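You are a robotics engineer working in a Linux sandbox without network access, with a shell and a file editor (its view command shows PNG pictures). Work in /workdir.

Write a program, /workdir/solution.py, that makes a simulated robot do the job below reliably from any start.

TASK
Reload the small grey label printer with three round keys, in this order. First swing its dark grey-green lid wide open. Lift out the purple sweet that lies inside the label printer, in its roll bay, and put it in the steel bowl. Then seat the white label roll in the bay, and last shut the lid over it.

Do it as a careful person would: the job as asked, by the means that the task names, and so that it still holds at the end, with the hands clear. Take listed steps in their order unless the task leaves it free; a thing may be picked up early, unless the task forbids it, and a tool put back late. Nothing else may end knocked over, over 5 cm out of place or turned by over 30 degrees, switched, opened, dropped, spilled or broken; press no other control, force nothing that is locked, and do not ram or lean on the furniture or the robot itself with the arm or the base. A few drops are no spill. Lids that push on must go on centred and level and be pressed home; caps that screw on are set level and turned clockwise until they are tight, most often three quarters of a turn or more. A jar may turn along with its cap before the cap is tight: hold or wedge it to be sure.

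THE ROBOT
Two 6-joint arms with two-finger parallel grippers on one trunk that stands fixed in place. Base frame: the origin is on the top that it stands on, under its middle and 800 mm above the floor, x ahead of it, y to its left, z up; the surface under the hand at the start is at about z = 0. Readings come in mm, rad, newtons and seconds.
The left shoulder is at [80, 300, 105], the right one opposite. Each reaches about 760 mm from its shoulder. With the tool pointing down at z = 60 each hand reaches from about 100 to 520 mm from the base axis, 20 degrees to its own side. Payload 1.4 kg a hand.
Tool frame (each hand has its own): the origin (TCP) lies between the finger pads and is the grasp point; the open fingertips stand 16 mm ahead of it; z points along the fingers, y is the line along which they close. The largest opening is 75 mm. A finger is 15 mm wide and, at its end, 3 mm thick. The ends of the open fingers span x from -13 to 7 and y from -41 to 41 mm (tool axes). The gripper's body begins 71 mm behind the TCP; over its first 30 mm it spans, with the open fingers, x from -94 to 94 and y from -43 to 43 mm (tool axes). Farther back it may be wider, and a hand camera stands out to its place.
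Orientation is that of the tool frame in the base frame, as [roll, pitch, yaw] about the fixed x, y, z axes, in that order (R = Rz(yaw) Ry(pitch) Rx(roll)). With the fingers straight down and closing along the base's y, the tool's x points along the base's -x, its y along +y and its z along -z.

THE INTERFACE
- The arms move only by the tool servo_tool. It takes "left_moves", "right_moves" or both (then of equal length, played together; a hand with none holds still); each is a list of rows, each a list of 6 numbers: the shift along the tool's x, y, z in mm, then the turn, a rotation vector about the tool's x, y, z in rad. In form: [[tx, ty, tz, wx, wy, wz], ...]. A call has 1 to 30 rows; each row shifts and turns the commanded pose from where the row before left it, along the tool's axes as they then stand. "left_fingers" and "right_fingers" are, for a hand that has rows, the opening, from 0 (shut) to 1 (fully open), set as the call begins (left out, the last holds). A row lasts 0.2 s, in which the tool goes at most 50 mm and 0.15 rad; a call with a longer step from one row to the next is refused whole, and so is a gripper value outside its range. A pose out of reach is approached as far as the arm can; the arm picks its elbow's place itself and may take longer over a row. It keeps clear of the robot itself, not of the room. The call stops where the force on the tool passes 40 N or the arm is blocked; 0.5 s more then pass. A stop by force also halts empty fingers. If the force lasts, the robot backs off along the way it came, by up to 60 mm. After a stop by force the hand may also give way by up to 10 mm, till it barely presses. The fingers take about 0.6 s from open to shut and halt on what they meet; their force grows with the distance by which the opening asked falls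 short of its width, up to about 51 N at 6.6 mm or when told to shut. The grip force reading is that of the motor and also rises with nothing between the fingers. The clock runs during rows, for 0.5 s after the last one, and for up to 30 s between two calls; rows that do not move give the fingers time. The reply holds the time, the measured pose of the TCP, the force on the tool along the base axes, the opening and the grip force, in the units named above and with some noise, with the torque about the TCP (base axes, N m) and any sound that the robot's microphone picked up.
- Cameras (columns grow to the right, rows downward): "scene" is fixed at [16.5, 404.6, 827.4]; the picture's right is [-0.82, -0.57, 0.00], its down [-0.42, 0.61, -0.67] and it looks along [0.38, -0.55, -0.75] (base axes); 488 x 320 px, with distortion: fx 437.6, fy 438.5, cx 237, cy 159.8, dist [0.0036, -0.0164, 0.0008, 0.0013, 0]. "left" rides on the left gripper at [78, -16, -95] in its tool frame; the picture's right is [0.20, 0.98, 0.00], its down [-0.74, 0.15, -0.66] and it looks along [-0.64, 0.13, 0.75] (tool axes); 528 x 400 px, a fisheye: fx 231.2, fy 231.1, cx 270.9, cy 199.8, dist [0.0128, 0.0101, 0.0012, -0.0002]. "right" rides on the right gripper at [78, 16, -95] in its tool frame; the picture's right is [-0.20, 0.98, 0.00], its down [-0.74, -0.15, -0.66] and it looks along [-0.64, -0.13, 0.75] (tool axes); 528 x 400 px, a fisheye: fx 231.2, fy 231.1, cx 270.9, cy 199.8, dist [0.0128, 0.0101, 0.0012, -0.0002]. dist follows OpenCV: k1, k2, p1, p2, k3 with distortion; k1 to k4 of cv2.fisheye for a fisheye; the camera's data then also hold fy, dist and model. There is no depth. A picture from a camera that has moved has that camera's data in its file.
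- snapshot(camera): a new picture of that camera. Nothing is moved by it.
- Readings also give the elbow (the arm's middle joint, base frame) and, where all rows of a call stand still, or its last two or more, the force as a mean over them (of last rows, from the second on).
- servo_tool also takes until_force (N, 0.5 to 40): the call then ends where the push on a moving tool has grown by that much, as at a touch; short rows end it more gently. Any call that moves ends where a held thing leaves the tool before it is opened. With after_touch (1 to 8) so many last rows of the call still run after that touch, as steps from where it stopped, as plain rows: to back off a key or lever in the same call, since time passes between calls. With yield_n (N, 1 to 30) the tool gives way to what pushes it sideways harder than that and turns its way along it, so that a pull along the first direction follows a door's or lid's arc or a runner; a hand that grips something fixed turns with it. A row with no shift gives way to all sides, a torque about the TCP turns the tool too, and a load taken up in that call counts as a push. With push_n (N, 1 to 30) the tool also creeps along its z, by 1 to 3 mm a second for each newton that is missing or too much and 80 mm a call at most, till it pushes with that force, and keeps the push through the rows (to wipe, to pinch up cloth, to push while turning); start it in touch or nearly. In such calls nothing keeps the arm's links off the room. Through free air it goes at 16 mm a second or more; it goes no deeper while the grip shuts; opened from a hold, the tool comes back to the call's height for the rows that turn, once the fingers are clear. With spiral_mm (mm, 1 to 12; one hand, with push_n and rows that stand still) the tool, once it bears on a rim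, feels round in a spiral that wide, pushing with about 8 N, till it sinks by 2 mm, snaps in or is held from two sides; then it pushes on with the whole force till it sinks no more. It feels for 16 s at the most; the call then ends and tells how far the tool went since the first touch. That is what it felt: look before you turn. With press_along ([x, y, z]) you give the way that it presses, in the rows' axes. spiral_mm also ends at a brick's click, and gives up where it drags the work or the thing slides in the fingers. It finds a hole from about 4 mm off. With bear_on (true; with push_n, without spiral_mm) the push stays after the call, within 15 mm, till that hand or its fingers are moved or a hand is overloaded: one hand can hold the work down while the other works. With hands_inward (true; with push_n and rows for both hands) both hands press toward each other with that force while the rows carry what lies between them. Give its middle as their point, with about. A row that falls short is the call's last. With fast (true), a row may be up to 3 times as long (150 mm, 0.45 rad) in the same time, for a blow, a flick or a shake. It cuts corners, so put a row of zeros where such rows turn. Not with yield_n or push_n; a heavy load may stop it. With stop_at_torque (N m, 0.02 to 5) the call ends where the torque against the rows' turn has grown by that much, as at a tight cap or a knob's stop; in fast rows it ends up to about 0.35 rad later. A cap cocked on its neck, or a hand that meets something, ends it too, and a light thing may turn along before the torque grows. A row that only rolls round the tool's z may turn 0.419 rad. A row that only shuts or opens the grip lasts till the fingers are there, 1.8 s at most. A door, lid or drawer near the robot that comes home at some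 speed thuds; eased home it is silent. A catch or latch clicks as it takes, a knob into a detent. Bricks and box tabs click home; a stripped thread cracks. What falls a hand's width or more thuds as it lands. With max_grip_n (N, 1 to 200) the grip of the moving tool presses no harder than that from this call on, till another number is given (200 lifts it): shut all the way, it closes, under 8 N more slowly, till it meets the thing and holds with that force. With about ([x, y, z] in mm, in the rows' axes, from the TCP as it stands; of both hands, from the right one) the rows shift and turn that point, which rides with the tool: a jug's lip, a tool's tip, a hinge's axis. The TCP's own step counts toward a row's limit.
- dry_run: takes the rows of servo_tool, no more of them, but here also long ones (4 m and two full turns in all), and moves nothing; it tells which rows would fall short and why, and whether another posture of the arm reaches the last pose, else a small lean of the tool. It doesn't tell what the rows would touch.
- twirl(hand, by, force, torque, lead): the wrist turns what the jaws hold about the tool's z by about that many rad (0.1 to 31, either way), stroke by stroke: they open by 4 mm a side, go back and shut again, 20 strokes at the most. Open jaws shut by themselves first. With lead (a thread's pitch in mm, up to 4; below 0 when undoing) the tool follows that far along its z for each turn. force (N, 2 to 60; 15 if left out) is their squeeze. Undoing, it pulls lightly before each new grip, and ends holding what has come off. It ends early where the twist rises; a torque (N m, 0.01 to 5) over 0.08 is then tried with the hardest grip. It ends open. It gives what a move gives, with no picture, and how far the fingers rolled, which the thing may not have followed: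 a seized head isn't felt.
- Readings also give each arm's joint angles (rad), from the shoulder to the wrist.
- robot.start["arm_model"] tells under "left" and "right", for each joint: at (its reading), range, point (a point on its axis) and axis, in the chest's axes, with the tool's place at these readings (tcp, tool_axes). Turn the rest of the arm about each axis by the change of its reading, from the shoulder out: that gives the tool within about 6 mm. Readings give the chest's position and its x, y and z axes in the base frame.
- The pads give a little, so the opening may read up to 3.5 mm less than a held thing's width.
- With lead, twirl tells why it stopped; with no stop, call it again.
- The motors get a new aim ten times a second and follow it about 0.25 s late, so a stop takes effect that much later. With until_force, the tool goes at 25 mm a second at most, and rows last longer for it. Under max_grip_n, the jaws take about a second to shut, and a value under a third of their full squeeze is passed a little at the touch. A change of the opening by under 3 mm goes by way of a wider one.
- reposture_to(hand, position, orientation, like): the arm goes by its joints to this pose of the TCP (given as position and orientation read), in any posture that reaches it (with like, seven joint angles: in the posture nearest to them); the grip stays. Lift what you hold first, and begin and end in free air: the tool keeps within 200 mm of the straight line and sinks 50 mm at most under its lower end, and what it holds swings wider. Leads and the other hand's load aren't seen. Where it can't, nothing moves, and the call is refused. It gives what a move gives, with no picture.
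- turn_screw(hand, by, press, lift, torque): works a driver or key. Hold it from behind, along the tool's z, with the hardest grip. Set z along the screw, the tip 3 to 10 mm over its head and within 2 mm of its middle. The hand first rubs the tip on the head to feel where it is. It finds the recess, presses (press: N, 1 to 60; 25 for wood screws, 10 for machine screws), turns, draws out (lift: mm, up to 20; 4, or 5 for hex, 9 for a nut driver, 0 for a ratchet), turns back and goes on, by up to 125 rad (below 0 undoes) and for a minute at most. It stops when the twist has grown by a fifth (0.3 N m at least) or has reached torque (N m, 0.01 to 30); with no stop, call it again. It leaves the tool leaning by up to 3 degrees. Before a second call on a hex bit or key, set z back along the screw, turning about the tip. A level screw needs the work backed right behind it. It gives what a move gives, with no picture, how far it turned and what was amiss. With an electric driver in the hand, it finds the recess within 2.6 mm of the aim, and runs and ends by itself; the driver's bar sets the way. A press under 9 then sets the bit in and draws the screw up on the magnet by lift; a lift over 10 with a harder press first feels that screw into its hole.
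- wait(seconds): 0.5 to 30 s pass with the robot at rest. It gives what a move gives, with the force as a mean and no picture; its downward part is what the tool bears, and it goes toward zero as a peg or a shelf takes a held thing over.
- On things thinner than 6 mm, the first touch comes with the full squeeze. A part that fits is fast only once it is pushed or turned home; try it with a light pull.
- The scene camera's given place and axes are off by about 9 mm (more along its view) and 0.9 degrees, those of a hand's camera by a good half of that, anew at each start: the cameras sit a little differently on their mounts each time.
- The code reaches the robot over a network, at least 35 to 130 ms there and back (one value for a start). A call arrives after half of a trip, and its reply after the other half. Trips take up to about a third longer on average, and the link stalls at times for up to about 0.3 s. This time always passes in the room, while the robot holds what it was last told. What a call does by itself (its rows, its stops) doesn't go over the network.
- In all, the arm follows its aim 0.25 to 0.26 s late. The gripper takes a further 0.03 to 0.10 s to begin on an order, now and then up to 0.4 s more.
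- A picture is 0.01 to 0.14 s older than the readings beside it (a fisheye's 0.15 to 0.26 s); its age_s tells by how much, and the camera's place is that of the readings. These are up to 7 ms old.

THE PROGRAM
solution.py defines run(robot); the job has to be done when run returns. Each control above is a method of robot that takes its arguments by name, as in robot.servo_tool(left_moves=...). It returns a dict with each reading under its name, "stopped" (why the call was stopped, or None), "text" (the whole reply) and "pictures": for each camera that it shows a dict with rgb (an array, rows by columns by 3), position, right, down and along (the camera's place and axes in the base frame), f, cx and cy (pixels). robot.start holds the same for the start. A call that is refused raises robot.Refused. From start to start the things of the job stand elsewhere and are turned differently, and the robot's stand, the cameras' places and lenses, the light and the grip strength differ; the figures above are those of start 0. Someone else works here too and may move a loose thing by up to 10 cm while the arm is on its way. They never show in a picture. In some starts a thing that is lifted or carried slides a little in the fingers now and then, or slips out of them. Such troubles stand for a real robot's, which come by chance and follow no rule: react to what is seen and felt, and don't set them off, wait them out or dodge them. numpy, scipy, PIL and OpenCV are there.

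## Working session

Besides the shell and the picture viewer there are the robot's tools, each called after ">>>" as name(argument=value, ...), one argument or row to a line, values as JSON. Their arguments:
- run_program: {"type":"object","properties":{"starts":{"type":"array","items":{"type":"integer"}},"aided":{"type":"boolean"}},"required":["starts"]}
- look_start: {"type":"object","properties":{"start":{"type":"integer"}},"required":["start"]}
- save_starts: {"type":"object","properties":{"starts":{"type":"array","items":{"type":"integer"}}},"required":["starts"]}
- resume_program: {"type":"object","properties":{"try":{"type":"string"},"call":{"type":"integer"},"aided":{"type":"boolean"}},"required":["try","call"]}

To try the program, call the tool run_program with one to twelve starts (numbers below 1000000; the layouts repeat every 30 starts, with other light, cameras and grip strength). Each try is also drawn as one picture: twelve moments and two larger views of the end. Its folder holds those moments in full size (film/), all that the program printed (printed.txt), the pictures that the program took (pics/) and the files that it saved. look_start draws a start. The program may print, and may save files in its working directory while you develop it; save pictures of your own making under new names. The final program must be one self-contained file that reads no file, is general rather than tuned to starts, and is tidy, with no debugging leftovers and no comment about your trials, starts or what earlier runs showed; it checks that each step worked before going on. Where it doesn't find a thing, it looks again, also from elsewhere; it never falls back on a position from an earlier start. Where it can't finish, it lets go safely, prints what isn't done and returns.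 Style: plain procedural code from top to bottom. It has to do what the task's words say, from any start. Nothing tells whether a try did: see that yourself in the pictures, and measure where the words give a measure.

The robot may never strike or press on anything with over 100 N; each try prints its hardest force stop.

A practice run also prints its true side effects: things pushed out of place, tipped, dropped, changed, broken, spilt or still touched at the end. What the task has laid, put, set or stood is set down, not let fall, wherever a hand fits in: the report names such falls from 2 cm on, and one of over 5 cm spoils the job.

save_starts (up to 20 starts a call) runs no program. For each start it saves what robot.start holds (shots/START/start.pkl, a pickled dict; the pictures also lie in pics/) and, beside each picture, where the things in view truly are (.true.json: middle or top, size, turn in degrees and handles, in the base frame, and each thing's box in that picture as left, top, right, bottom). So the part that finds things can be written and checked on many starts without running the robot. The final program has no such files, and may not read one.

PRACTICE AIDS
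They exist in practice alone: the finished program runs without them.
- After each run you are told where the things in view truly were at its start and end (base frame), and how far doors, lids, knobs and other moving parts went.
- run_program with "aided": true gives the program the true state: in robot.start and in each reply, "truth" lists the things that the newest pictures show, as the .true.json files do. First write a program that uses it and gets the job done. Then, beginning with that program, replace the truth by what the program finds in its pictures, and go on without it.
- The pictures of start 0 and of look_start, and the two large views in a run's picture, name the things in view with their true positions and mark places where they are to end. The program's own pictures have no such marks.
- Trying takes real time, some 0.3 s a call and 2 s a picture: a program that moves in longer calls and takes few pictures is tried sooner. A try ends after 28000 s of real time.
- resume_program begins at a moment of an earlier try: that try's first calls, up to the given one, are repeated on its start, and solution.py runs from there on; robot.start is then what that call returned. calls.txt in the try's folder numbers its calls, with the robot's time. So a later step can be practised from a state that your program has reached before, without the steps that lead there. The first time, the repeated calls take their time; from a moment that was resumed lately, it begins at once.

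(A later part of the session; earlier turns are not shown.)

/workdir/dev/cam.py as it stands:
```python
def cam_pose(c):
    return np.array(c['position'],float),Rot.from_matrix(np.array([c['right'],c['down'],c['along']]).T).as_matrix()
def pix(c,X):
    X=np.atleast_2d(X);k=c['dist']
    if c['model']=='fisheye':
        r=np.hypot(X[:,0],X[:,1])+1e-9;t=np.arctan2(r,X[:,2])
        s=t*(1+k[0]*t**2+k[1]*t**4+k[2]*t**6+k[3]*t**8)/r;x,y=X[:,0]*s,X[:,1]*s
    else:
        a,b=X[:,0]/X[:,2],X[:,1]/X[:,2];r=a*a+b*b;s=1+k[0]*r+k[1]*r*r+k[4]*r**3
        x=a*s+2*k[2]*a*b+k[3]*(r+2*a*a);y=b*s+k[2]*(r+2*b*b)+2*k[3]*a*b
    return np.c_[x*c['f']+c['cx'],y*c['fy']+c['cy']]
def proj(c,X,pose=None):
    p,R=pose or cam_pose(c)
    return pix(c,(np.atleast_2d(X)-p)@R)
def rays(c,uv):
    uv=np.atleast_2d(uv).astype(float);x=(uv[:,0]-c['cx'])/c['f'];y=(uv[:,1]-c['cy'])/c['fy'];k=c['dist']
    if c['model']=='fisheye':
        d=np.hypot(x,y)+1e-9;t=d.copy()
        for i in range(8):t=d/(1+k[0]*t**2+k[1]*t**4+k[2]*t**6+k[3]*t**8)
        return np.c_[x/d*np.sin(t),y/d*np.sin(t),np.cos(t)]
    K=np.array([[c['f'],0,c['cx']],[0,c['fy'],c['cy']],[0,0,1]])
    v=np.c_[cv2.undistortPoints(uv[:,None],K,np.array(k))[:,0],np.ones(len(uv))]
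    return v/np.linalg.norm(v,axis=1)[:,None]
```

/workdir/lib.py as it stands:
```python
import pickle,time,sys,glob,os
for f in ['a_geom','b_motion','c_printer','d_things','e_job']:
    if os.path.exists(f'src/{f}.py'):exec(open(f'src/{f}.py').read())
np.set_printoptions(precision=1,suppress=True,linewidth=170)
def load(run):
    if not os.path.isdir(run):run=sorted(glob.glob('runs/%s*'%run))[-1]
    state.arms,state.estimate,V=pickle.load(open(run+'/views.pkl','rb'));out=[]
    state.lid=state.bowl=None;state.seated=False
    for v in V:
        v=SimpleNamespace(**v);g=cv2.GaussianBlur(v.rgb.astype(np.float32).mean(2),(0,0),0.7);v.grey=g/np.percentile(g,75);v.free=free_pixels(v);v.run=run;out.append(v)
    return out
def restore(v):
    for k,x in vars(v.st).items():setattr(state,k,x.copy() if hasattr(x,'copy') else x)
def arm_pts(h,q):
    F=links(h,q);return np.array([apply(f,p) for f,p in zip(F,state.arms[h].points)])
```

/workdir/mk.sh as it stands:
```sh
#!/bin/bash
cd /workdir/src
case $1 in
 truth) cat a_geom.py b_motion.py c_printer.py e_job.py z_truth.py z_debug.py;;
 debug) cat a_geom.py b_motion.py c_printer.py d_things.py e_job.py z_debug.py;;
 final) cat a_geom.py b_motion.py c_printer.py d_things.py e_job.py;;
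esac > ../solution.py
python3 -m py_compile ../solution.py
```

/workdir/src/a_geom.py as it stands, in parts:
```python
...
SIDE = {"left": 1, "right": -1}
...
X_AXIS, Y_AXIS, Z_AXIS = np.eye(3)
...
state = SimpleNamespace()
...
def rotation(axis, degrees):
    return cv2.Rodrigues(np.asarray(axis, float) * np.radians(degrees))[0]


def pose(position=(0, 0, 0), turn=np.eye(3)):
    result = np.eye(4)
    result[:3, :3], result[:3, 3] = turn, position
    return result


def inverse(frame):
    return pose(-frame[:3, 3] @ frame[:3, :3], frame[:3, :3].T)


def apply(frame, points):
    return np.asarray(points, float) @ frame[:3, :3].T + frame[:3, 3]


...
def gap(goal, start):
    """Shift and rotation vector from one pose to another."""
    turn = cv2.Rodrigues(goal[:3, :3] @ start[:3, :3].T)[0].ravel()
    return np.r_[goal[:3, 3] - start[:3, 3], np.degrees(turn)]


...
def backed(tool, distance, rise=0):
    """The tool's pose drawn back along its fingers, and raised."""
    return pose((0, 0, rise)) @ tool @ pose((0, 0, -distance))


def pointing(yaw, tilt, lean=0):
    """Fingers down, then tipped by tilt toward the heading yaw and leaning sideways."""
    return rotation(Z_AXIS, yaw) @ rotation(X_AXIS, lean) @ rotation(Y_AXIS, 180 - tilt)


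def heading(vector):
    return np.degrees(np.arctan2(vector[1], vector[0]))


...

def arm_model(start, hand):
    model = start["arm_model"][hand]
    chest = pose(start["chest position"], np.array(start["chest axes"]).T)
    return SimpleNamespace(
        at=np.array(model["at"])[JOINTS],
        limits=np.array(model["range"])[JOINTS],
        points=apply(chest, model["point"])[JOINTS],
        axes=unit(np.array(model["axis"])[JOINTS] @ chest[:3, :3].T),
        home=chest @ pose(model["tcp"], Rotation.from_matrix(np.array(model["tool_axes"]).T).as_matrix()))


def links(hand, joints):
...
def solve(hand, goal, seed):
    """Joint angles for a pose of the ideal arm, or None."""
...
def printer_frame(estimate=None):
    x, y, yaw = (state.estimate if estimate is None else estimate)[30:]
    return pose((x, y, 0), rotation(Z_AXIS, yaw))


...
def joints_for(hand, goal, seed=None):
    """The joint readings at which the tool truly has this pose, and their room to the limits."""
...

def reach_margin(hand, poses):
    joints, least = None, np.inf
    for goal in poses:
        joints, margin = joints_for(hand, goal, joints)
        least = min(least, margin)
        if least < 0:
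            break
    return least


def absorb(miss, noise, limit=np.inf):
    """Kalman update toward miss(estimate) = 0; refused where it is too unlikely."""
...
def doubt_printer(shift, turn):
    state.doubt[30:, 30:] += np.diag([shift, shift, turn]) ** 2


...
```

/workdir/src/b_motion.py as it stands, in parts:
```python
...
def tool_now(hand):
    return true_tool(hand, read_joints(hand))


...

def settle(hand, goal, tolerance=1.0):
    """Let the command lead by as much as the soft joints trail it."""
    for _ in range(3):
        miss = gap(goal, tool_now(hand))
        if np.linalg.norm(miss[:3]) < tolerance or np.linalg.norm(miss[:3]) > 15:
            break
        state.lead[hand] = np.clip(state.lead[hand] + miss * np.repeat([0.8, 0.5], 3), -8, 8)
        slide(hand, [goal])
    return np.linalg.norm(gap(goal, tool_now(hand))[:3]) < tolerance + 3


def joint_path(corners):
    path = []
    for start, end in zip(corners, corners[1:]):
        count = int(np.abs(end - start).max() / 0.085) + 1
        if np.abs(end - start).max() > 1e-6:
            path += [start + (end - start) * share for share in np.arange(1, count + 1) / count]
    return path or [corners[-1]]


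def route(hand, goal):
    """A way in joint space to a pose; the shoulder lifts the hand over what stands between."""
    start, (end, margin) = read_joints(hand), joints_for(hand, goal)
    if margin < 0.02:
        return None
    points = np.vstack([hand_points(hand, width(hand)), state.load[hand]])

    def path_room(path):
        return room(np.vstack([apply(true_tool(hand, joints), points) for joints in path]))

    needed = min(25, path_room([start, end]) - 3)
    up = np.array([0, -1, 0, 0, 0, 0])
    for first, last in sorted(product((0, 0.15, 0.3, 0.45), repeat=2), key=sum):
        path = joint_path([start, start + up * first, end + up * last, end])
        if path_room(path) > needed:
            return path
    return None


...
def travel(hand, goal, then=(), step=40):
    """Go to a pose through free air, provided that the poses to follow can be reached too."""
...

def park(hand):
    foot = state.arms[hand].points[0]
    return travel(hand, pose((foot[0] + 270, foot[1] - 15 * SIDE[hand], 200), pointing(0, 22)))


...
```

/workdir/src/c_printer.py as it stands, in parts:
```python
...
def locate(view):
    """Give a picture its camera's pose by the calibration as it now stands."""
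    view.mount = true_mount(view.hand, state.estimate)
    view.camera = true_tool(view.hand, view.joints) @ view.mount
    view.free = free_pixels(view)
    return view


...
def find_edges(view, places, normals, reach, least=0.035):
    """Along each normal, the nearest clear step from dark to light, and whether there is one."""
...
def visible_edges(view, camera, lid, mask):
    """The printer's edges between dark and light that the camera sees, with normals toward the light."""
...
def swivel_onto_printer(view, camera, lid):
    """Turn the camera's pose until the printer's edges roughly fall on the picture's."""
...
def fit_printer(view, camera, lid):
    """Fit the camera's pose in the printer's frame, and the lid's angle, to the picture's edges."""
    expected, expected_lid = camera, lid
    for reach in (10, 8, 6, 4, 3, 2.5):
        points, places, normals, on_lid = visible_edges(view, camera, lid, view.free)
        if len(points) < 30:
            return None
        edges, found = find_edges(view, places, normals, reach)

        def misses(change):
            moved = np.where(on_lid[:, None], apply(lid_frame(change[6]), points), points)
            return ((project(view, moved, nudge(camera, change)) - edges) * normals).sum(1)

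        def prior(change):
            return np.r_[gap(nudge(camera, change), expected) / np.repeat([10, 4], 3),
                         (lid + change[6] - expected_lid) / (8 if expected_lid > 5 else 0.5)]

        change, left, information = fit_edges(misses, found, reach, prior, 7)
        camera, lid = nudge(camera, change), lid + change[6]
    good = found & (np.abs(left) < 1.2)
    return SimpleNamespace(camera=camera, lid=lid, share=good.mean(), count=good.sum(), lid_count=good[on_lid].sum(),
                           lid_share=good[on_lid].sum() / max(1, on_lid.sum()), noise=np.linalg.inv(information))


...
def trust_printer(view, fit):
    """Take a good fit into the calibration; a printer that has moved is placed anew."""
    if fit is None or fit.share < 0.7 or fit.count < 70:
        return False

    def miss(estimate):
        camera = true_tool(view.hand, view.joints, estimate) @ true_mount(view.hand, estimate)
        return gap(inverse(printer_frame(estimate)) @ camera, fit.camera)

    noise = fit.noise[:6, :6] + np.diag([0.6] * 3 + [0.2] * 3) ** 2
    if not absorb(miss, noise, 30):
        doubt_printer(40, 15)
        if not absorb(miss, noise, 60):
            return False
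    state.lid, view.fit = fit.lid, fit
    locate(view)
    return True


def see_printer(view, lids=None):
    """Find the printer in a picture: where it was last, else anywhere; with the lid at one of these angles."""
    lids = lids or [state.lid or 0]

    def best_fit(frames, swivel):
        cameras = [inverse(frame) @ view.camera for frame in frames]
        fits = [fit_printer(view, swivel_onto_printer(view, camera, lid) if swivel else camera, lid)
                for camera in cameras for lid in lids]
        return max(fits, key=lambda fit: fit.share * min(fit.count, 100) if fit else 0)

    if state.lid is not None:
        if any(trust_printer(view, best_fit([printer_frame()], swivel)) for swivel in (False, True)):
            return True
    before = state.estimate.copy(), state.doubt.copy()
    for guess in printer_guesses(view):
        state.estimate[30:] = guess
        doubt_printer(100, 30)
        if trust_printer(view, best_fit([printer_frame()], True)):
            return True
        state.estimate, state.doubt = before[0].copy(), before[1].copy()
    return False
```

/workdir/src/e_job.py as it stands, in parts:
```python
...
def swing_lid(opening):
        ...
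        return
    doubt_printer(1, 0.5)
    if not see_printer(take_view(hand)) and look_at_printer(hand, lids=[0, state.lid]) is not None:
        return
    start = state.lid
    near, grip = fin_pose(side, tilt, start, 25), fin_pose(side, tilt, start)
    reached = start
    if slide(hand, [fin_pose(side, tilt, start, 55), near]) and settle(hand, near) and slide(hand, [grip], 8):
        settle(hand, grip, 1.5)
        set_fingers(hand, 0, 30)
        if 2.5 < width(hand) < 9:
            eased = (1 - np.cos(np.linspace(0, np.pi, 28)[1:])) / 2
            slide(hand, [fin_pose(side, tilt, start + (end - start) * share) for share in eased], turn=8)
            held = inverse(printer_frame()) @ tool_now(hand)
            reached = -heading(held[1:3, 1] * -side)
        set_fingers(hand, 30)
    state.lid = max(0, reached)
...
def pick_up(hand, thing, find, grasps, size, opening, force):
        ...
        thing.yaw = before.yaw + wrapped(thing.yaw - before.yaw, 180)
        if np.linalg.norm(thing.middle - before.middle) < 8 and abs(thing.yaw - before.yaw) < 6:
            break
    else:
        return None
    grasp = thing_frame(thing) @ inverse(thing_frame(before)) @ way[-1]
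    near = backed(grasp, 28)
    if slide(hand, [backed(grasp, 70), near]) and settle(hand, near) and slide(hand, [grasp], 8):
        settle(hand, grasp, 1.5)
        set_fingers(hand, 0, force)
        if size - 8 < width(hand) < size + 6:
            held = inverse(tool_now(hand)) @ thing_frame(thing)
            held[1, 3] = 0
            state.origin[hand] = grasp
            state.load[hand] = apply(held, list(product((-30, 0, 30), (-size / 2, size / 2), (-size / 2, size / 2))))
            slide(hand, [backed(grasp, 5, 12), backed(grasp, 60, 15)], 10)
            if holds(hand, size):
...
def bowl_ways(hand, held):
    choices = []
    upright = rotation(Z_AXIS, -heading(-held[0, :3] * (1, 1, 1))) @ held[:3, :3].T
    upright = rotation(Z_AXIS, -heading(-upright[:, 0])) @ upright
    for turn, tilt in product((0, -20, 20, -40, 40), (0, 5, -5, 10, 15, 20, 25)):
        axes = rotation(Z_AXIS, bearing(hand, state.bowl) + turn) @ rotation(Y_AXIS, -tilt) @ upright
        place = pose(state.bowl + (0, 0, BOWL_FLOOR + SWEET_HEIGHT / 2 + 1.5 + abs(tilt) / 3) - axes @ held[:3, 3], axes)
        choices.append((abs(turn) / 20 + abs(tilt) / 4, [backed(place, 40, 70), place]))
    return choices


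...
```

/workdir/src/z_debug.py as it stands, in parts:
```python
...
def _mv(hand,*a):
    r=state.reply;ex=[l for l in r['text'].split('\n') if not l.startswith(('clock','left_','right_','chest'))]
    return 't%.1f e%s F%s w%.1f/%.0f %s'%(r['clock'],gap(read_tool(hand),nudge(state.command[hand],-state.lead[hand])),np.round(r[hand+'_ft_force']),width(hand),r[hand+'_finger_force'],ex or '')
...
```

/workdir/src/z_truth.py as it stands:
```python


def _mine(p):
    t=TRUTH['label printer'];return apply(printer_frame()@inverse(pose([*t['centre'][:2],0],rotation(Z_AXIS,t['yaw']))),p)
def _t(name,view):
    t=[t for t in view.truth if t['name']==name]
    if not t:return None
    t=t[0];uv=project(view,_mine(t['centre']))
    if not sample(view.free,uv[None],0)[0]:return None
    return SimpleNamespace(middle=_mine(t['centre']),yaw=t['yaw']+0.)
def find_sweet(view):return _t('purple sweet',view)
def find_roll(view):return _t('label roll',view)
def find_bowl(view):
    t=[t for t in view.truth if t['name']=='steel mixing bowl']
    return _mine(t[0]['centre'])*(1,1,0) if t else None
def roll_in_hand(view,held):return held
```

View /workdir/m.png

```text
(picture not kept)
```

```bash
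cd /workdir && cat > t6.py <<'E'
import numpy as np,cv2,pickle
from scipy.spatial.transform import Rotation as Rot
exec(open('dev/cam.py').read())
np.set_printoptions(precision=0,suppress=True)
off={2:(0,0),18:(732,0),1:(0,480),23:(732,480)};dy={2:50,18:50,1:-50,23:-50}
def ray(s,u,v):
    c=pickle.load(open(f'shots/{s}/start.pkl','rb'))['pictures']['scene'];p,R=cam_pose(c)
    return p-[0,dy[s],0],R@rays(c,[[(u-off[s][0])/1.5,(v-off[s][1])/1.5]])[0]
def tri(obs):
    A=np.zeros((3,3));b=np.zeros(3)
    for o in obs:
        p,d=ray(*o);M=np.eye(3)-np.outer(d,d);A+=M;b+=M@p
    return np.linalg.solve(A,b)
def onz(o,z):
    p,d=ray(*o);return p+d*(z-p[2])/d[2]
c=[(2,405,141),(18,1054,125),(1,421,626),(23,1175,599)]
print('shelf corner',tri(c),[onz(o,430) for o in c])
print('cupboard corner',tri([(2,447,129),(18,1150,52),(1,481,669),(23,1228,638)]))
print('scale pan corner near',tri([(2,447,366),(1,469,871),(23,1203,873)]),'far',tri([(2,524,328),(1,534,806),(23,1271,800)]))
print('scale body corner',tri([(2,412,412),(1,443,902),(23,1167,903)]))
E
python3 t6.py
```

```text
shelf corner [484.  -2. 446.] [array([497.,   7., 430.]), array([476., -14., 430.]), array([503.,  20., 430.]), array([520.,  21., 430.])]
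cupboard corner [ 397. -225.  564.]
scale pan corner near [ 271. -395.  120.] far [ 538. -368.   77.]
scale body corner [ 203. -379.   22.]
```

```bash
cd /workdir && python3 - <<'E'
import cv2,numpy as np,glob
fs=sorted(glob.glob('runs/009_start0/pics/*.png'));fs=[f for f in fs if '/000' not in f]
o=[cv2.resize(((cv2.imread(fs[i])/255.)**.6*255).astype(np.uint8),None,fx=1.4,fy=1.4,interpolation=cv2.INTER_CUBIC) for i in (4,9,8,10)]
cv2.imwrite('m.png',np.vstack([np.hstack(o[:2]),np.hstack(o[2:])]));print(o[0].shape)
E
```

```text
(560, 739, 3)
```

View /workdir/m.png

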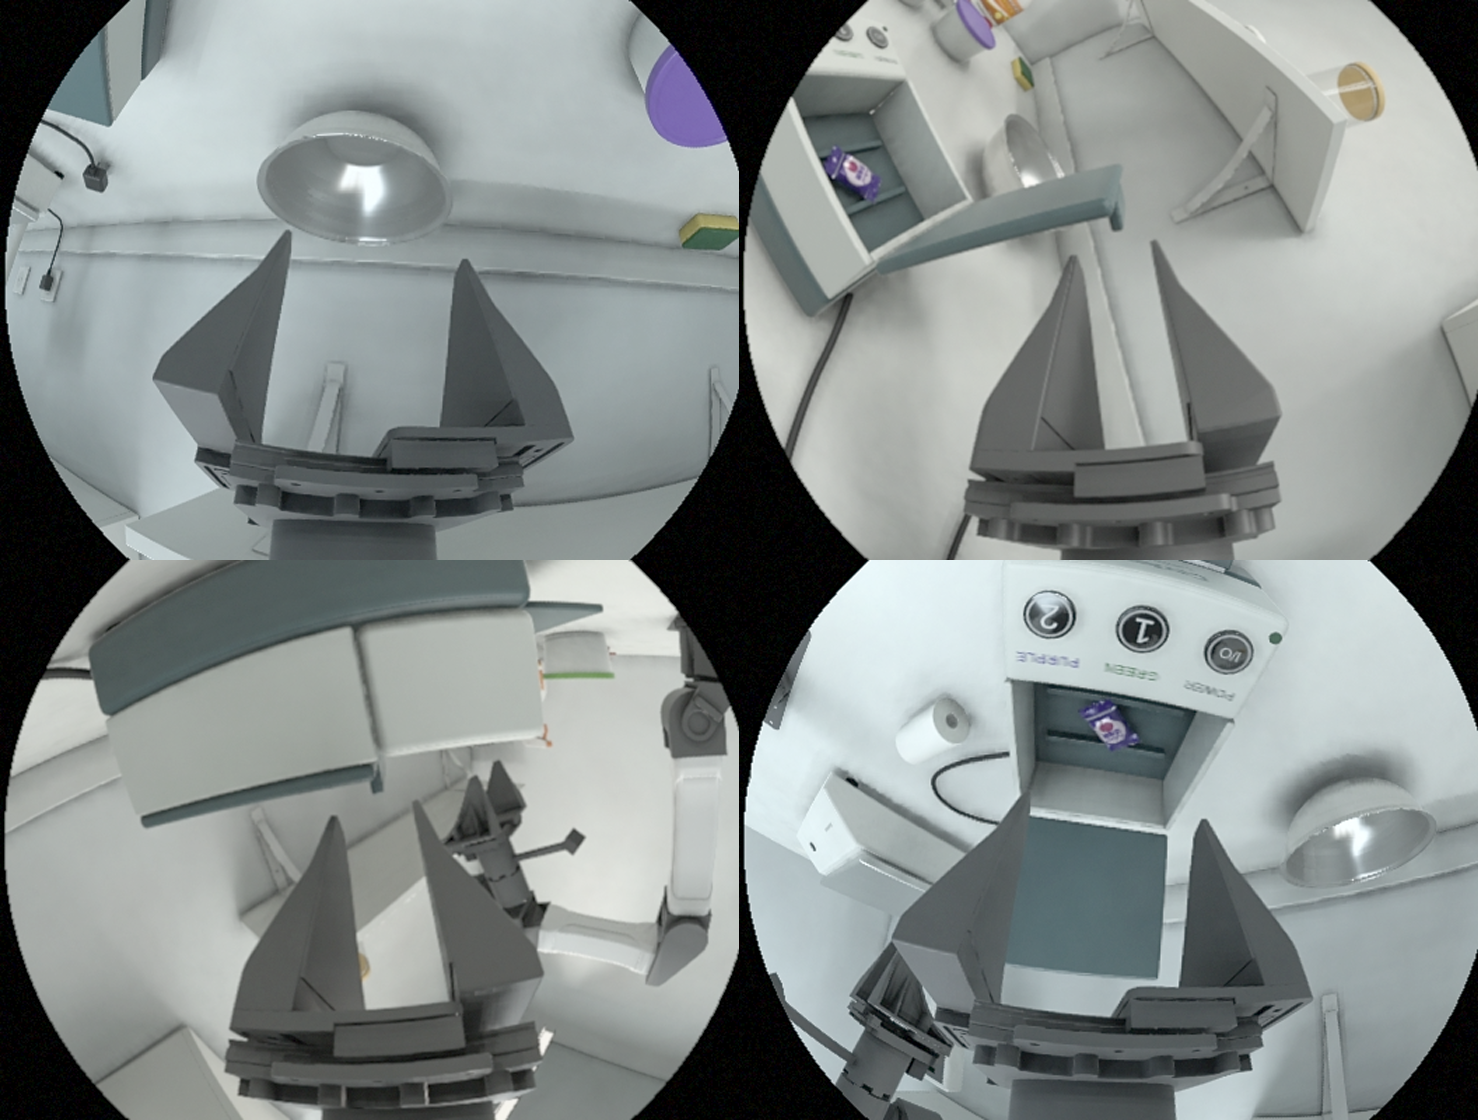

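```bash
cd /workdir && cat >> lib.py <<'E'
def tri(obs):
    A=np.zeros((3,3));b=np.zeros(3)
    for v,uv in obs:
        d=rays(v,uv);M=np.eye(3)-np.outer(d,d);A+=M;b+=M@v.camera[:3,3]
    return np.linalg.solve(A,b)
def big(v,s=2):return cv2.resize(((v.rgb[:310,:,::-1]/255.)**.7*255).astype(np.uint8),None,fx=s,fy=s,interpolation=cv2.INTER_CUBIC)
def dots(im,P,col,s=2,r=1):
    for p in P:cv2.circle(im,(int((p[0]+.5)*s),int((p[1]+.5)*s)),r,col,-1)
def drawfit(v,fit,s=2):
    im=big(v,s);pts,pl,N,_=visible_edges(v,fit.camera,fit.lid,v.free);m,ok=find_edges(v,pl,N,2.5);g=ok&(np.abs(((m-pl)*N).sum(1))<1.2)
    dots(im,pl[g],(0,255,0),s);dots(im,pl[~g],(0,0,255),s,2);return im
def save(ims,nc=2):
    while len(ims)%nc:ims.append(ims[0]*0)
    cv2.imwrite('m.png',np.vstack([np.hstack(ims[i:i+nc]) for i in range(0,len(ims),nc)]))
E
cat > t5.py <<'E'
exec(open('lib.py').read())
V=load('009_start0');[locate(v) for v in V]
a=lambda *p:np.array(p)/1.4
print('bracket foot',tri([(V[4],a(336,366)),(V[9],a(438,216)),(V[8],a(258,252)),(V[10],a(591,437))]))
print('shelf corner',tri([(V[4],a(127,525)),(V[9],a(596,124))]))
d=rays(V[9],a(533,92));o=V[9].camera[:3,3];print('bracket top',o+d*(408-o[2])/d[2],o)
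ims=[]
for i in(9,8):
    v=V[i];restore(v);locate(v)
    for lid in([102,0] if i==9 else [0]):
        c=inverse(printer_frame())@v.camera;f=fit_printer(v,c,lid);print(i,lid,f and (f.share,f.count,f.lid,f.lid_share,gap(f.camera,c)))
        if f and (lid>0 or i==8):ims.append(drawfit(v,f,1.4))
save(ims)
E
python3 t5.py
```

```text
bracket foot [731.4 121.3 225.8]
shelf corner [493.5   1.  408.3]
bracket top [537.7 123.1 408. ] [ 252.1 -192.3  216.9]
9 102 (np.float64(0.81875), np.int64(131), np.float64(102.82730126007827), np.float64(0.7647058823529411), array([ 1.4,  2.3,  0.2, -1.1,  0.3, -0.2]))
9 0 (np.float64(0.9181818181818182), np.int64(101), np.float64(-1.1539713252017834), np.float64(1.0), array([18.4, -0.4, -8.2,  1.2,  5.8, -0.4]))
8 0 (np.float64(0.8353658536585366), np.int64(137), np.float64(-0.503084383177519), np.float64(0.9629629629629629), array([-0.2,  0.7, -4.7,  1.3,  0.7,  0. ]))
```

View /workdir/m.png

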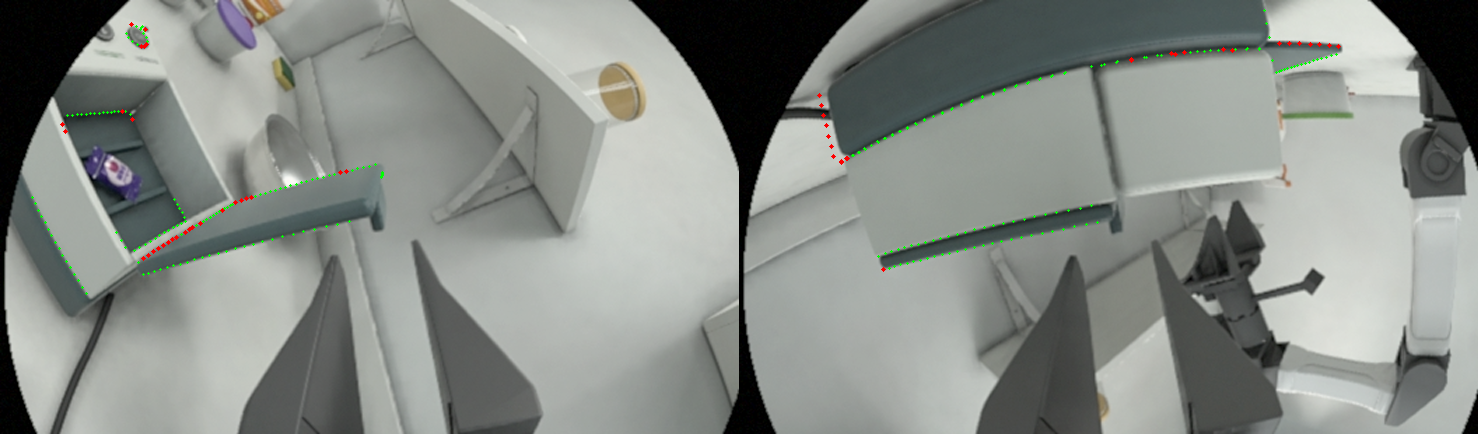

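```bash
cd /workdir && python3 - <<'E'
import re
def sub(f,a,b,n=1):
    s=open('src/'+f).read();assert a in s,(f,a);open('src/'+f,'w').write(s.replace(a,b) if n==0 else s.replace(a,b,n))
sub('a_geom.py','''        least = min(least, margin)
''','''        least = min(least, margin if head_room(hand, joints) > 3 else -1)
''')
sub('a_geom.py','''def reach_margin(hand, poses):''','''def head_room(hand, joints):
    """How far the wrist's motors stay from the wall and from the shelves and cupboards on it."""
    arm, frames = state.arms[hand], links(hand, joints)
    outward = arm.axes[4] * np.sign(arm.axes[4] @ (arm.points[4] - arm.points[3]))
    motors = apply(frames[3], [arm.points[3], arm.points[4] + 25 * outward])
    return min(cv2.pointPolygonTest(FREE_AIR, (x, z), True) for x, _, z in motors.tolist()) - 45


def reach_margin(hand, poses):''')
sub('a_geom.py','''

def arm_model(start, hand):''','''# The outline, in x and z, of the air over the counter in which the wrists may move.
FREE_AIR = np.float32([(-600, -100), (725, -100), (725, 220), (535, 405), (490, 405), (490, 545), (385, 545),
                       (385, 1000), (-600, 1000)])


def arm_model(start, hand):''')
sub('b_motion.py','''    for first, last in sorted(product((0, 0.15, 0.3, 0.45), repeat=2), key=sum):
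        path = joint_path([start, start + up * first, end + up * last, end])
        if path_room(path) > needed:
            return path
    return None''','''    lifts = sorted(product((0, 0.15, 0.3, 0.45), repeat=2), key=sum)
    for between, (first, last) in product(([], [joints_for(hand, rest_pose(hand))[0]]), lifts):
        path = joint_path([start, start + up * first, *between, end + up * last, end])
        if min(head_room(hand, joints) for joints in path) > overhead and path_room(path) > needed:
            return path
    return None''')
sub('b_motion.py','''    needed = min(25, path_room([start, end]) - 3)
''','''    needed, overhead = min(25, path_room([start, end]) - 3), min(0, head_room(hand, start) - 3)
''')
sub('b_motion.py','''def park(hand):
    foot = state.arms[hand].points[0]
    return travel(hand, pose((foot[0] + 270, foot[1] - 15 * SIDE[hand], 200), pointing(0, 22)))''','''def park(hand):
    return travel(hand, rest_pose(hand))''')
sub('b_motion.py','''def joint_path(corners):''','''def rest_pose(hand):
    foot = state.arms[hand].points[0]
    return pose((foot[0] + 270, foot[1] - 15 * SIDE[hand], 200), pointing(0, 22))


def joint_path(corners):''')
sub('b_motion.py','''def settle(hand, goal, tolerance=1.0):
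    """Let the command lead by as much as the soft joints trail it."""
    for _ in range(3):
        miss = gap(goal, tool_now(hand))
        if np.linalg.norm(miss[:3]) < tolerance or np.linalg.norm(miss[:3]) > 15:
            break''','''def settle(hand, goal, tolerance=1.0, tries=3, most=15):
    """Let the command lead by as much as the soft joints trail it; a larger miss means a touch."""
    for _ in range(tries):
        miss = gap(goal, tool_now(hand))
        if not tolerance < np.linalg.norm(miss[:3]) < most:
            break''')
sub('c_printer.py','''    if fit is None or fit.share < 0.7 or fit.count < 70:
        return False
''','''    if fit.share < 0.7 or fit.count < 70 or fit.lid_share < 0.55:
        return False
''')
sub('c_printer.py','''lid_share=good[on_lid].sum() / max(1, on_lid.sum()),''','''lid_share=(good[on_lid].sum() + 5) / (on_lid.sum() + 5),''')
sub('c_printer.py','''    if not absorb(miss, noise, 30):
        doubt_printer(40, 15)
        if not absorb(miss, noise, 60):
            return False''','''    if not absorb(miss, noise, 40):
        doubt = state.doubt.copy()
        doubt_printer(40, 15)
        if fit.share < 0.8 or not absorb(miss, noise, 40):
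            state.doubt = doubt
            return False''')
sub('c_printer.py','''    def best_fit(frames, swivel):
        cameras = [inverse(frame) @ view.camera for frame in frames]
        fits = [fit_printer(view, swivel_onto_printer(view, camera, lid) if swivel else camera, lid)
                for camera in cameras for lid in lids]
        return max(fits, key=lambda fit: fit.share * min(fit.count, 100) if fit else 0)

    if state.lid is not None:
        if any(trust_printer(view, best_fit([printer_frame()], swivel)) for swivel in (False, True)):
            return True
''','''    def fits(swivel):
        camera = inverse(printer_frame()) @ view.camera
        tries = [fit_printer(view, swivel_onto_printer(view, camera, lid) if swivel else camera, lid) for lid in lids]
        return any(trust_printer(view, fit) for fit in sorted(filter(None, tries), key=lambda f: -f.share * f.count))

    if state.lid is not None and (fits(False) or fits(True)):
        return True
''')
sub('c_printer.py','''        if trust_printer(view, best_fit([printer_frame()], True)):''','''        if fits(True):''')
sub('e_job.py','''        settle(hand, grip, 1.5)''','''        settle(hand, grip, 1.5, 1, 4)''')
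sub('e_job.py','''        settle(hand, grasp, 1.5)''','''        settle(hand, grasp, 1.2, 1, 4)''')
sub('e_job.py','backed(place, 40, 70)','backed(place, 40, 60)')
sub('e_job.py','''    upright = rotation(Z_AXIS, -heading(-held[0, :3] * (1, 1, 1))) @ held[:3, :3].T
    upright = rotation(Z_AXIS, -heading(-upright[:, 0])) @ upright
''','''    upright = rotation(Z_AXIS, -heading(-held[0, :3])) @ held[:3, :3].T
''')
sub('z_truth.py',"yaw=t['yaw']+0.)","yaw=t['yaw']+(90. if 'sweet' in name else 0.))")
sub('z_debug.py',"'chest'))]","'chest','stops so')) and 'allow a turn' not in l]")
E
./mk.sh truth
```

```text
(no output)
```

>>> run_program(
  starts=[0],
  aided=true,
)

```text
start 0: the program ran to its end; ended at 172 s after 109 calls; force stops 0; side effects: none; picture: runs/010_start0/film.png
truly, at the start (base frame, mm): lid of the label printer middle [306.0, -22.0, 92.0], turned to -0.0 degrees (shut 0.0, open 105.0); steel mixing bowl middle [540.0, 159.0, 40.0], turned 66.0 degrees; label roll middle [245.0, -178.0, 21.0], turned 84.0 degrees; purple tub lid middle [370.0, 430.0, 64.0], turned -90.0 degrees; label printer cord middle [363.0, -221.0, 9.0]; label printer plug middle [518.0, -248.0, 21.0], turned -129.0 degrees; tub with the purple lid middle [370.0, 430.0, 33.0], turned -90.0 degrees; green tub lid middle [230.0, 430.0, 64.0], turned -90.0 degrees; tub with the green lid middle [230.0, 430.0, 33.0], turned -90.0 degrees; shop scale middle [370.0, -530.0, 210.0], turned -90.0 degrees; power key of the label printer middle [258.0, 68.0, 89.0], slid to -0.0 (shut 0.0, open 2.0); green sweets key of the label printer middle [234.0, 39.0, 89.0], slid to -0.0 (shut 0.0, open 2.0); sweet scoop middle [300.0, 565.0, 21.0], turned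 2.0 degrees; label printer middle [267.0, 11.0, 44.0], turned -130.0 degrees; purple sweets key of the label printer middle [210.0, 9.0, 89.0], slid to -0.0 (shut 0.0, open 2.0); tongs middle [326.0, 690.0, 15.0], turned 0.0 degrees
truly, at the end (base frame, mm): lid of the label printer middle [306.0, -23.0, 92.0], turned to -0.0 degrees (shut 0.0, open 105.0); purple sweet middle [548.0, 157.0, 10.0], turned -110.0 degrees; steel mixing bowl middle [540.0, 159.0, 40.0], turned 65.0 degrees; roll bay of the label printer top [304.0, -22.0, 39.0], turned -131.0 degrees; label printer cord middle [362.0, -222.0, 9.0]; label printer plug middle [518.0, -248.0, 21.0], turned -129.0 degrees; power key of the label printer middle [259.0, 67.0, 89.0], slid to -0.0 (shut 0.0, open 2.0); shop scale middle [370.0, -530.0, 210.0], turned -90.0 degrees; label printer middle [268.0, 9.0, 44.0], turned -131.0 degrees; green sweets key of the label printer middle [235.0, 38.0, 89.0], slid to -0.0 (shut 0.0, open 2.0); purple sweets key of the label printer middle [210.0, 9.0, 89.0], slid to -0.0 (shut 0.0, open 2.0); shop scale tare button middle [226.0, -590.0, 64.0], slid to -0.0 (shut 0.0, open 2.0); glass storage jar middle [606.0, 140.0, 512.0], turned -90.0 degrees
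truly, parts that move: lid of the label printer turns from 0 (shut) to 105 (open) degrees: -0 at the start, -0 to 102.8 on the way, -0 at the end; power key of the label printer slides from 0 (shut) to 2 (open) mm: -0 at the start, -0 to -0 on the way, -0 at the end; green sweets key of the label printer slides from 0 (shut) to 2 (open) mm: -0 at the start, -0 to -0 on the way, -0 at the end; purple sweets key of the label printer slides from 0 (shut) to 2 (open) mm: -0 at the start, -0 to -0 on the way, -0 at the end; shop scale tare button slides from 0 (shut) to 2 (open) mm: -0 at the start, -0 to -0 on the way, -0 at the end
Done: the sweet is in the bowl, the roll is seated and the lid is shut.
```

```bash
cd /workdir && sed -n '24,200p' runs/010_start0/log.txt | grep -v "^settle" | sed 's/ z\[[^]]*\]//g' | cut -c1-150
```

```text
see_printer -> True 0.93 n224 lid 0.1 (1.00 n72) [266.8   9.4 230.3] 
travel right P[304.3 -71.1 170.8] -> True t38.8 e[-0.2 -1.  -0.2 -0.4  0.  -0. ] F[3. 1. 1.] w74.9/0  
  view 7 right ['run', 'survey', 'calibrate'] t 38.8 lid true -0.0
see_printer -> True 0.88 n169 lid 0.2 (0.94 n83) [265.2   9.9 229.9] 
plan_swing -> ('right', 1, 75, 103)  (1.9s)
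set_fingers right 30 -> True t42.5 e[ 0.6 -1.7  0.  -0.3  0.1 -0.3] F[-3. -1. -1.] w30.5/0  
travel right P[228.7 -35.9 120.1] -> True t47.9 e[-2.2  0.6 -0.2 -0.3  0.1  0.2] F[-1. -2. -0.] w30.5/0  
  view 8 right ['run', 'open_lid', 'swing_lid'] t 47.9 lid true -0.0
see_printer -> True 0.85 n140 lid -0.6 (0.91 n24) [267.1   8.7 230. ] 
slide right [2 P[249.6 -14.  112.6]] -> True t50.1 e[-0.2 -1.6 -2.5 -0.3  0.5 -0.4] F[-2. -2. -1.] w30.5/0  
slide right [1 P[249.6 -14.  112.6]] -> True t50.9 e[ 0.2  0.5  1.1  0.2  0.  -0.1] F[ 1. -0. -2.] w30.5/0  
slide right [1 P[249.6 -14.  112.6]] -> True t51.6 e[ 0.5  0.8  1.3  0.1 -0.1  0.1] F[-0.  1. -3.] w30.5/0  
slide right [1 P[249.6 -14.  112.6]] -> True t52.4 e[-0.6  0.9  0.2 -0.1 -0.   0.2] F[1. 1. 2.] w30.5/0  
slide right [1 P[265.7   5.2 107.6]] 8 -> True t53.8 e[ 0.6  0.1 -0.3 -0.1 -0.1  0.1] F[-3. -2.  0.] w30.5/0  
set_fingers right 0 30 -> True t56.4 e[0.  1.1 0.3 0.7 0.4 0.1] F[-2. -3.  1.] w5.7/32  
slide right [27 P[383.4 -93.6 191.4]] -> True t62.5 e[-1.1  1.3  0.2  0.1 -0.   0.4] F[-5. -2.  1.] w5.7/31  
set_fingers right 30 -> True t64.1 e[-1.1  1.1  0.4  0.1 -0.1  0.4] F[-0. -0.  0.] w29.9/0  
slide right [1 P[ 356.4 -142.6  188.8]] -> True t65.5 e[ 0.7  1.1 -1.5 -0.3 -0.1  0. ] F[ 3.  0. -3.] w29.9/0  
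  view 9 right ['run', 'open_lid', 'swing_lid'] t 65.5 lid true 102.5
see_printer -> True 0.81 n130 lid 103.2 (0.78 n65) [265.7   9.6 229.6] 
travel right P[ 330.  -285.1  200. ] -> True t73.9 e[ 1.5 -0.4 -0.1  0.3  0.  -0.4] F[ 1. -1. -1.] w29.9/0  
travel left P[273.8   2.7 158.1] -> True t77.0 e[-1.3 -1.8  1.6  0.1  0.1 -0.4] F[-2.  3. -2.] w75.0/0  
  view 10 left ['move_sweet', 'locate_sweet', 'search'] t 77.0 lid true 102.5
find_sweet -> middle=[302. -22.  49.] yaw=-1.0  
set_fingers left 38 -> True t78.3 e[-0.6 -2.1  2.1  0.1  0.1 -0.3] F[-2.  3. -1.] w38.0/0  
travel left P[265.7 -21.3 124.4] [1 P[295.3 -21.8  61. ]] 40 -> True t81.7 e[-1.2  2.3  0.5 -0.1  0.2 -0.4] F[ 1. -1.  1.] w38.0/0  
go_to_best -> [2 P[295.3 -21.8  61. ]]  
  view 11 left ['run', 'move_sweet', 'pick_up'] t 81.7 lid true 102.5
see_printer -> True 0.93 n178 lid 102.7 (0.97 n68) [266.6   7.6 229.5] 
find_sweet -> middle=[302.8 -24.1  49. ] yaw=-1.0  
slide left [2 P[284.2 -23.8  86.3]] -> True t83.5 e[ 1.1  0.4  2.4 -0.  -0.3 -0. ] F[-0.  0.  0.] w38.0/0  
slide left [1 P[284.2 -23.8  86.3]] -> True t84.3 e[ 0.5  0.1 -0.6  0.2 -0.2  0. ] F[ 0. -1.  1.] w38.0/0  
slide left [1 P[296.1 -24.   61. ]] 8 -> True t85.7 e[-4.   0.6  4.5  0.2 -0.2 -0.2] F[-2. -2. 14.] w38.0/0  
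set_fingers left 0 18 -> True t88.5 e[-2.4  5.   3.7  1.5 -0.5 -0.4] F[-3.  3. 12.] w23.4/15  
slide left [2 P[270.7 -23.6 130.3]] 10 -> True t90.7 e[-0.  -0.4 -1.9  0.3 -0.  -0.2] F[ 1.  1. -3.] w23.4/15  
pick_up -> P[-1.5  0.  18.2]  
travel left P[515.8 165.5 121.4] [1 P[532.6 161.7  25.3]] 25 -> True t96.8 e[ 0.2 -0.8  1.6  0.1 -0.2  0.2] F[-4.  2. -2.] w23.4/15  
go_to_best -> [2 P[532.6 161.7  25.3]]  
  view 12 left ['run', 'move_sweet', 'put_in_bowl'] t 96.8 lid true 102.7
find_bowl -> [537.2 158.9   0. ]  
slide left [2 P[528.3 161.   40.3]] -> True t98.8 e[-1.   0.6  5.   0.2  0.1  0.1] F[-1.  1.  1.] w23.4/15  
slide left [1 P[528.3 161.   40.3]] -> True t99.7 e[-0.3  0.2 -0.7  0.2  0.1  0.1] F[0. 0. 2.] w23.4/15  
slide left [1 P[528.3 161.   25.3]] 5 -> True t100.9 e[ 0.3  0.1 -0.4  0.2  0.1  0.1] F[-1. -0.  1.] w23.4/15  
set_fingers left 40 -> True t102.1 e[ 0.   0.1 -2.9 -0.   0.1 -0.1] F[ 1. -1.  1.] w40.5/0  
slide left [2 P[511.5 164.7 121.4]] -> True t104.1 e[ 2.3 -1.  -5.4 -0.  -0.1 -0.2] F[-1.  0. -2.] w40.5/0  
  view 13 left ['run', 'run', 'move_sweet'] t 104.1 lid true 102.7
find_sweet -> middle=[545.3 157.   10. ] yaw=-20.0  
travel left P[330.  284.9 200. ] -> False t104.1 e[ 2.3 -1.  -5.4 -0.  -0.1 -0.2] F[-1.  0. -2.] w40.5/0  
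travel right P[ 202.2 -200.5  155. ] -> True t106.6 e[ 1.7 -1.2  2.4  0.3 -0.1 -0.5] F[0. 2. 1.] w29.9/0  
  view 14 right ['seat_roll', 'locate_roll', 'search'] t 106.6 lid true 102.7
find_roll -> middle=[ 245.2 -180.6   21. ] yaw=84.0  
set_fingers right 62 -> True t107.9 e[ 2.1 -1.6  2.1 -0.  -0.1 -0.3] F[-0. -0. -2.] w61.8/0  
travel right P[ 231.3 -192.1   92.8] [1 P[ 244.4 -181.2   24.9]] 40 -> True t111.0 e[-0.9 -0.7  1.   0.2  0.1 -0.4] F[-1. -1.  0.] w61.8/0  
go_to_best -> [2 P[ 244.4 -181.2   24.9]]  
  view 15 right ['run', 'seat_roll', 'pick_up'] t 111.0 lid true 102.7
find_roll -> middle=[ 245.2 -180.6   21. ] yaw=84.0  
slide right [2 P[ 239.2 -185.6   52. ]] -> True t112.5 e[-1.  -0.4  2.7  0.2  0.  -0.4] F[-1. -0.  0.] w61.8/0  
slide right [1 P[ 239.2 -185.6   52. ]] -> True t113.3 e[-1.  -0.8 -0.2 -0.   0.1 -0.2] F[-1.  0.  1.] w61.8/0  
slide right [1 P[ 239.2 -185.6   52. ]] -> True t114.1 e[-0.1 -0.8 -1.  -0.   0.2 -0.2] F[-1.  0.  2.] w61.8/0  
slide right [1 P[ 239.2 -185.6   52. ]] -> True t114.9 e[ 0.3  0.2 -0.9  0.1  0.   0. ] F[2. 1. 1.] w61.8/0  
slide right [1 P[ 244.4 -181.2   24.9]] 8 -> True t116.2 e[ 1.9  0.6 -0.9  0.2 -0.2  0.1] F[0. 0. 3.] w61.8/0  
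slide right [1 P[ 244.4 -181.2   24.9]] -> True t117.0 e[ 2.2  0.6 -1.1  0.1 -0.2  0.2] F[ 0.  1. -0.] w61.8/0  
set_fingers right 0 25 -> True t119.6 e[ 1.6  1.1 -1.2  0.1 -0.1  0.3] F[ 0. -0.  0.] w42.2/24  
slide right [2 P[ 233.1 -190.5   98.1]] 10 -> True t121.8 e[ 1.3 -0.  -0.6  0.1 -0.1  0.4] F[-0. -1. -2.] w42.2/24  
pick_up -> P[0.9 0.  2.3]  
travel right P[304.9 -24.5 133. ] [2 P[304.9 -24.5  63.5]] 25 -> True t127.2 e[ 0.2 -0.1  1.6  0.   0.1  0. ] F[ 0. -0.  1.] w42.2/24  
go_to_best -> [3 P[304.9 -24.5  63.5]]  
  view 16 right ['run', 'seat_roll', 'put_in_bay'] t 127.2 lid true 102.7
see_printer -> True 0.80 n161 lid 102.1 (1.00 n48) [267.    7.2 229.7] 
roll_in_hand -> P[0.9 0.  2.3]  
slide right [2 P[305.5 -24.7  98. ]] 10 -> True t129.2 e[ 0.  -1.8 -1.4 -0.1  0.2 -0.2] F[ 5.  3. -0.] w42.2/24  
slide right [1 P[305.5 -24.7  98. ]] -> True t130.0 e[ 0.7 -0.   0.2  0.2 -0.1 -0.2] F[-4. -4. -2.] w42.2/23  
slide right [1 P[305.5 -24.7  63.5]] 6 -> True t131.8 e[ 0.9 -0.   3.2  0.2 -0.1 -0.2] F[-0. -0. -0.] w42.2/24  
set_fingers right 54 -> True t133.0 e[ 1.3 -0.4  3.  -0.1 -0.2 -0.1] F[2. 2. 2.] w54.4/0  
slide right [2 P[305.5 -24.7 133. ]] -> True t134.8 e[ 1.7 -0.1  2.3  0.  -0.2 -0. ] F[-3. -3. -2.] w54.4/0  
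  view 17 right ['run', 'run', 'seat_roll'] t 134.8 lid true 102.8
find_roll -> middle=[306.4 -25.3  61. ] yaw=49.0  
plan_swing -> ('right', 1, 71, 0)  
set_fingers right 30 -> True t136.5 e[ 0.8 -0.5  1.7 -0.1 -0.2  0.1] F[-1.  0. -1.] w30.2/0  
travel right P[ 355.5 -143.4  189.6] -> True t148.4 e[ 1.6 -1.1 -0.5  0.   0.  -0.3] F[-1.  1.  1.] w30.2/0  (1.2s)
  view 18 right ['run', 'shut_lid', 'swing_lid'] t 148.4 lid true 102.8
see_printer -> True 0.75 n113 lid 101.7 (0.66 n52) [266.3   9.2 229.5] 
slide right [2 P[ 368.7 -114.7  191.1]] -> True t150.2 e[-0.7 -1.7 -0.1 -0.1  0.1  0.2] F[-2. -0.  0.] w30.2/0  
slide right [1 P[ 368.7 -114.7  191.1]] -> True t151.0 e[ 0.7  0.4  1.   0.   0.  -0. ] F[-3. -0.  1.] w30.2/0  
slide right [1 P[ 368.7 -114.7  191.1]] -> True t151.8 e[ 0.8 -0.4  1.   0.   0.  -0.1] F[ 2.  0. -0.] w30.2/0  
slide right [1 P[ 368.7 -114.7  191.1]] -> True t152.6 e[ 0.3  0.2 -0.8 -0.   0.2  0. ] F[-0. -0.  2.] w30.2/0  
slide right [1 P[381.2 -92.5 192.1]] 8 -> True t153.9 e[-0.8  0.4 -0.7  0.  -0.1  0.2] F[-3. -0.  1.] w30.2/0  
set_fingers right 0 30 -> True t156.8 e[ 0.8 -0.1  1.1  0.6  0.7 -0.1] F[-0. -1.  0.] w5.5/31  
slide right [27 P[265.6   6.2 109.6]] -> True t162.9 e[-0.5 -0.1  0.2  0.6  0.8 -0.4] F[ -7. -10.   9.] w5.4/30 ['heard: thud'] 
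set_fingers right 30 -> True t165.3 e[ 0.  -0.6  1.   0.8  0.9 -0.6] F[ 0.  0. -0.] w29.9/0  
slide right [1 P[230.3 -36.  122.5]] -> True t166.7 e[ 1.3  1.8  0.9  0.2 -0.2  0.2] F[1. 2. 2.] w29.9/0  
  view 19 right ['run', 'shut_lid', 'swing_lid'] t 166.7 lid true -0.0
see_printer -> True 0.83 n135 lid -0.5 (0.85 n23) [266.7   6.1 228.1] 
travel left P[330.  284.9 200. ] -> False t166.7 e[ 1.7 -0.8 -3.2 -0.1 -0.3 -0.2] F[ 0. -1. -0.] w40.5/0  
travel right P[ 330.  -285.1  200. ] -> True t171.8 e[ 1.2 -1.6 -2.  -0.2 -0.2 -0.2] F[1. 1. 1.] w29.9/0  
[[ 0.7  0.9 -0.4  1.5  2.1 -1.4  4.4 -1.5 -2.1 -1.   0.   0.2 -0.7  1.2 -1.4]
 [ 0.1  0.   0.6  1.2 -0.3  0.7  1.4  1.1  5.5 -0.1 -0.2 -0.5  0.7 -1.2 -0.5]]
```

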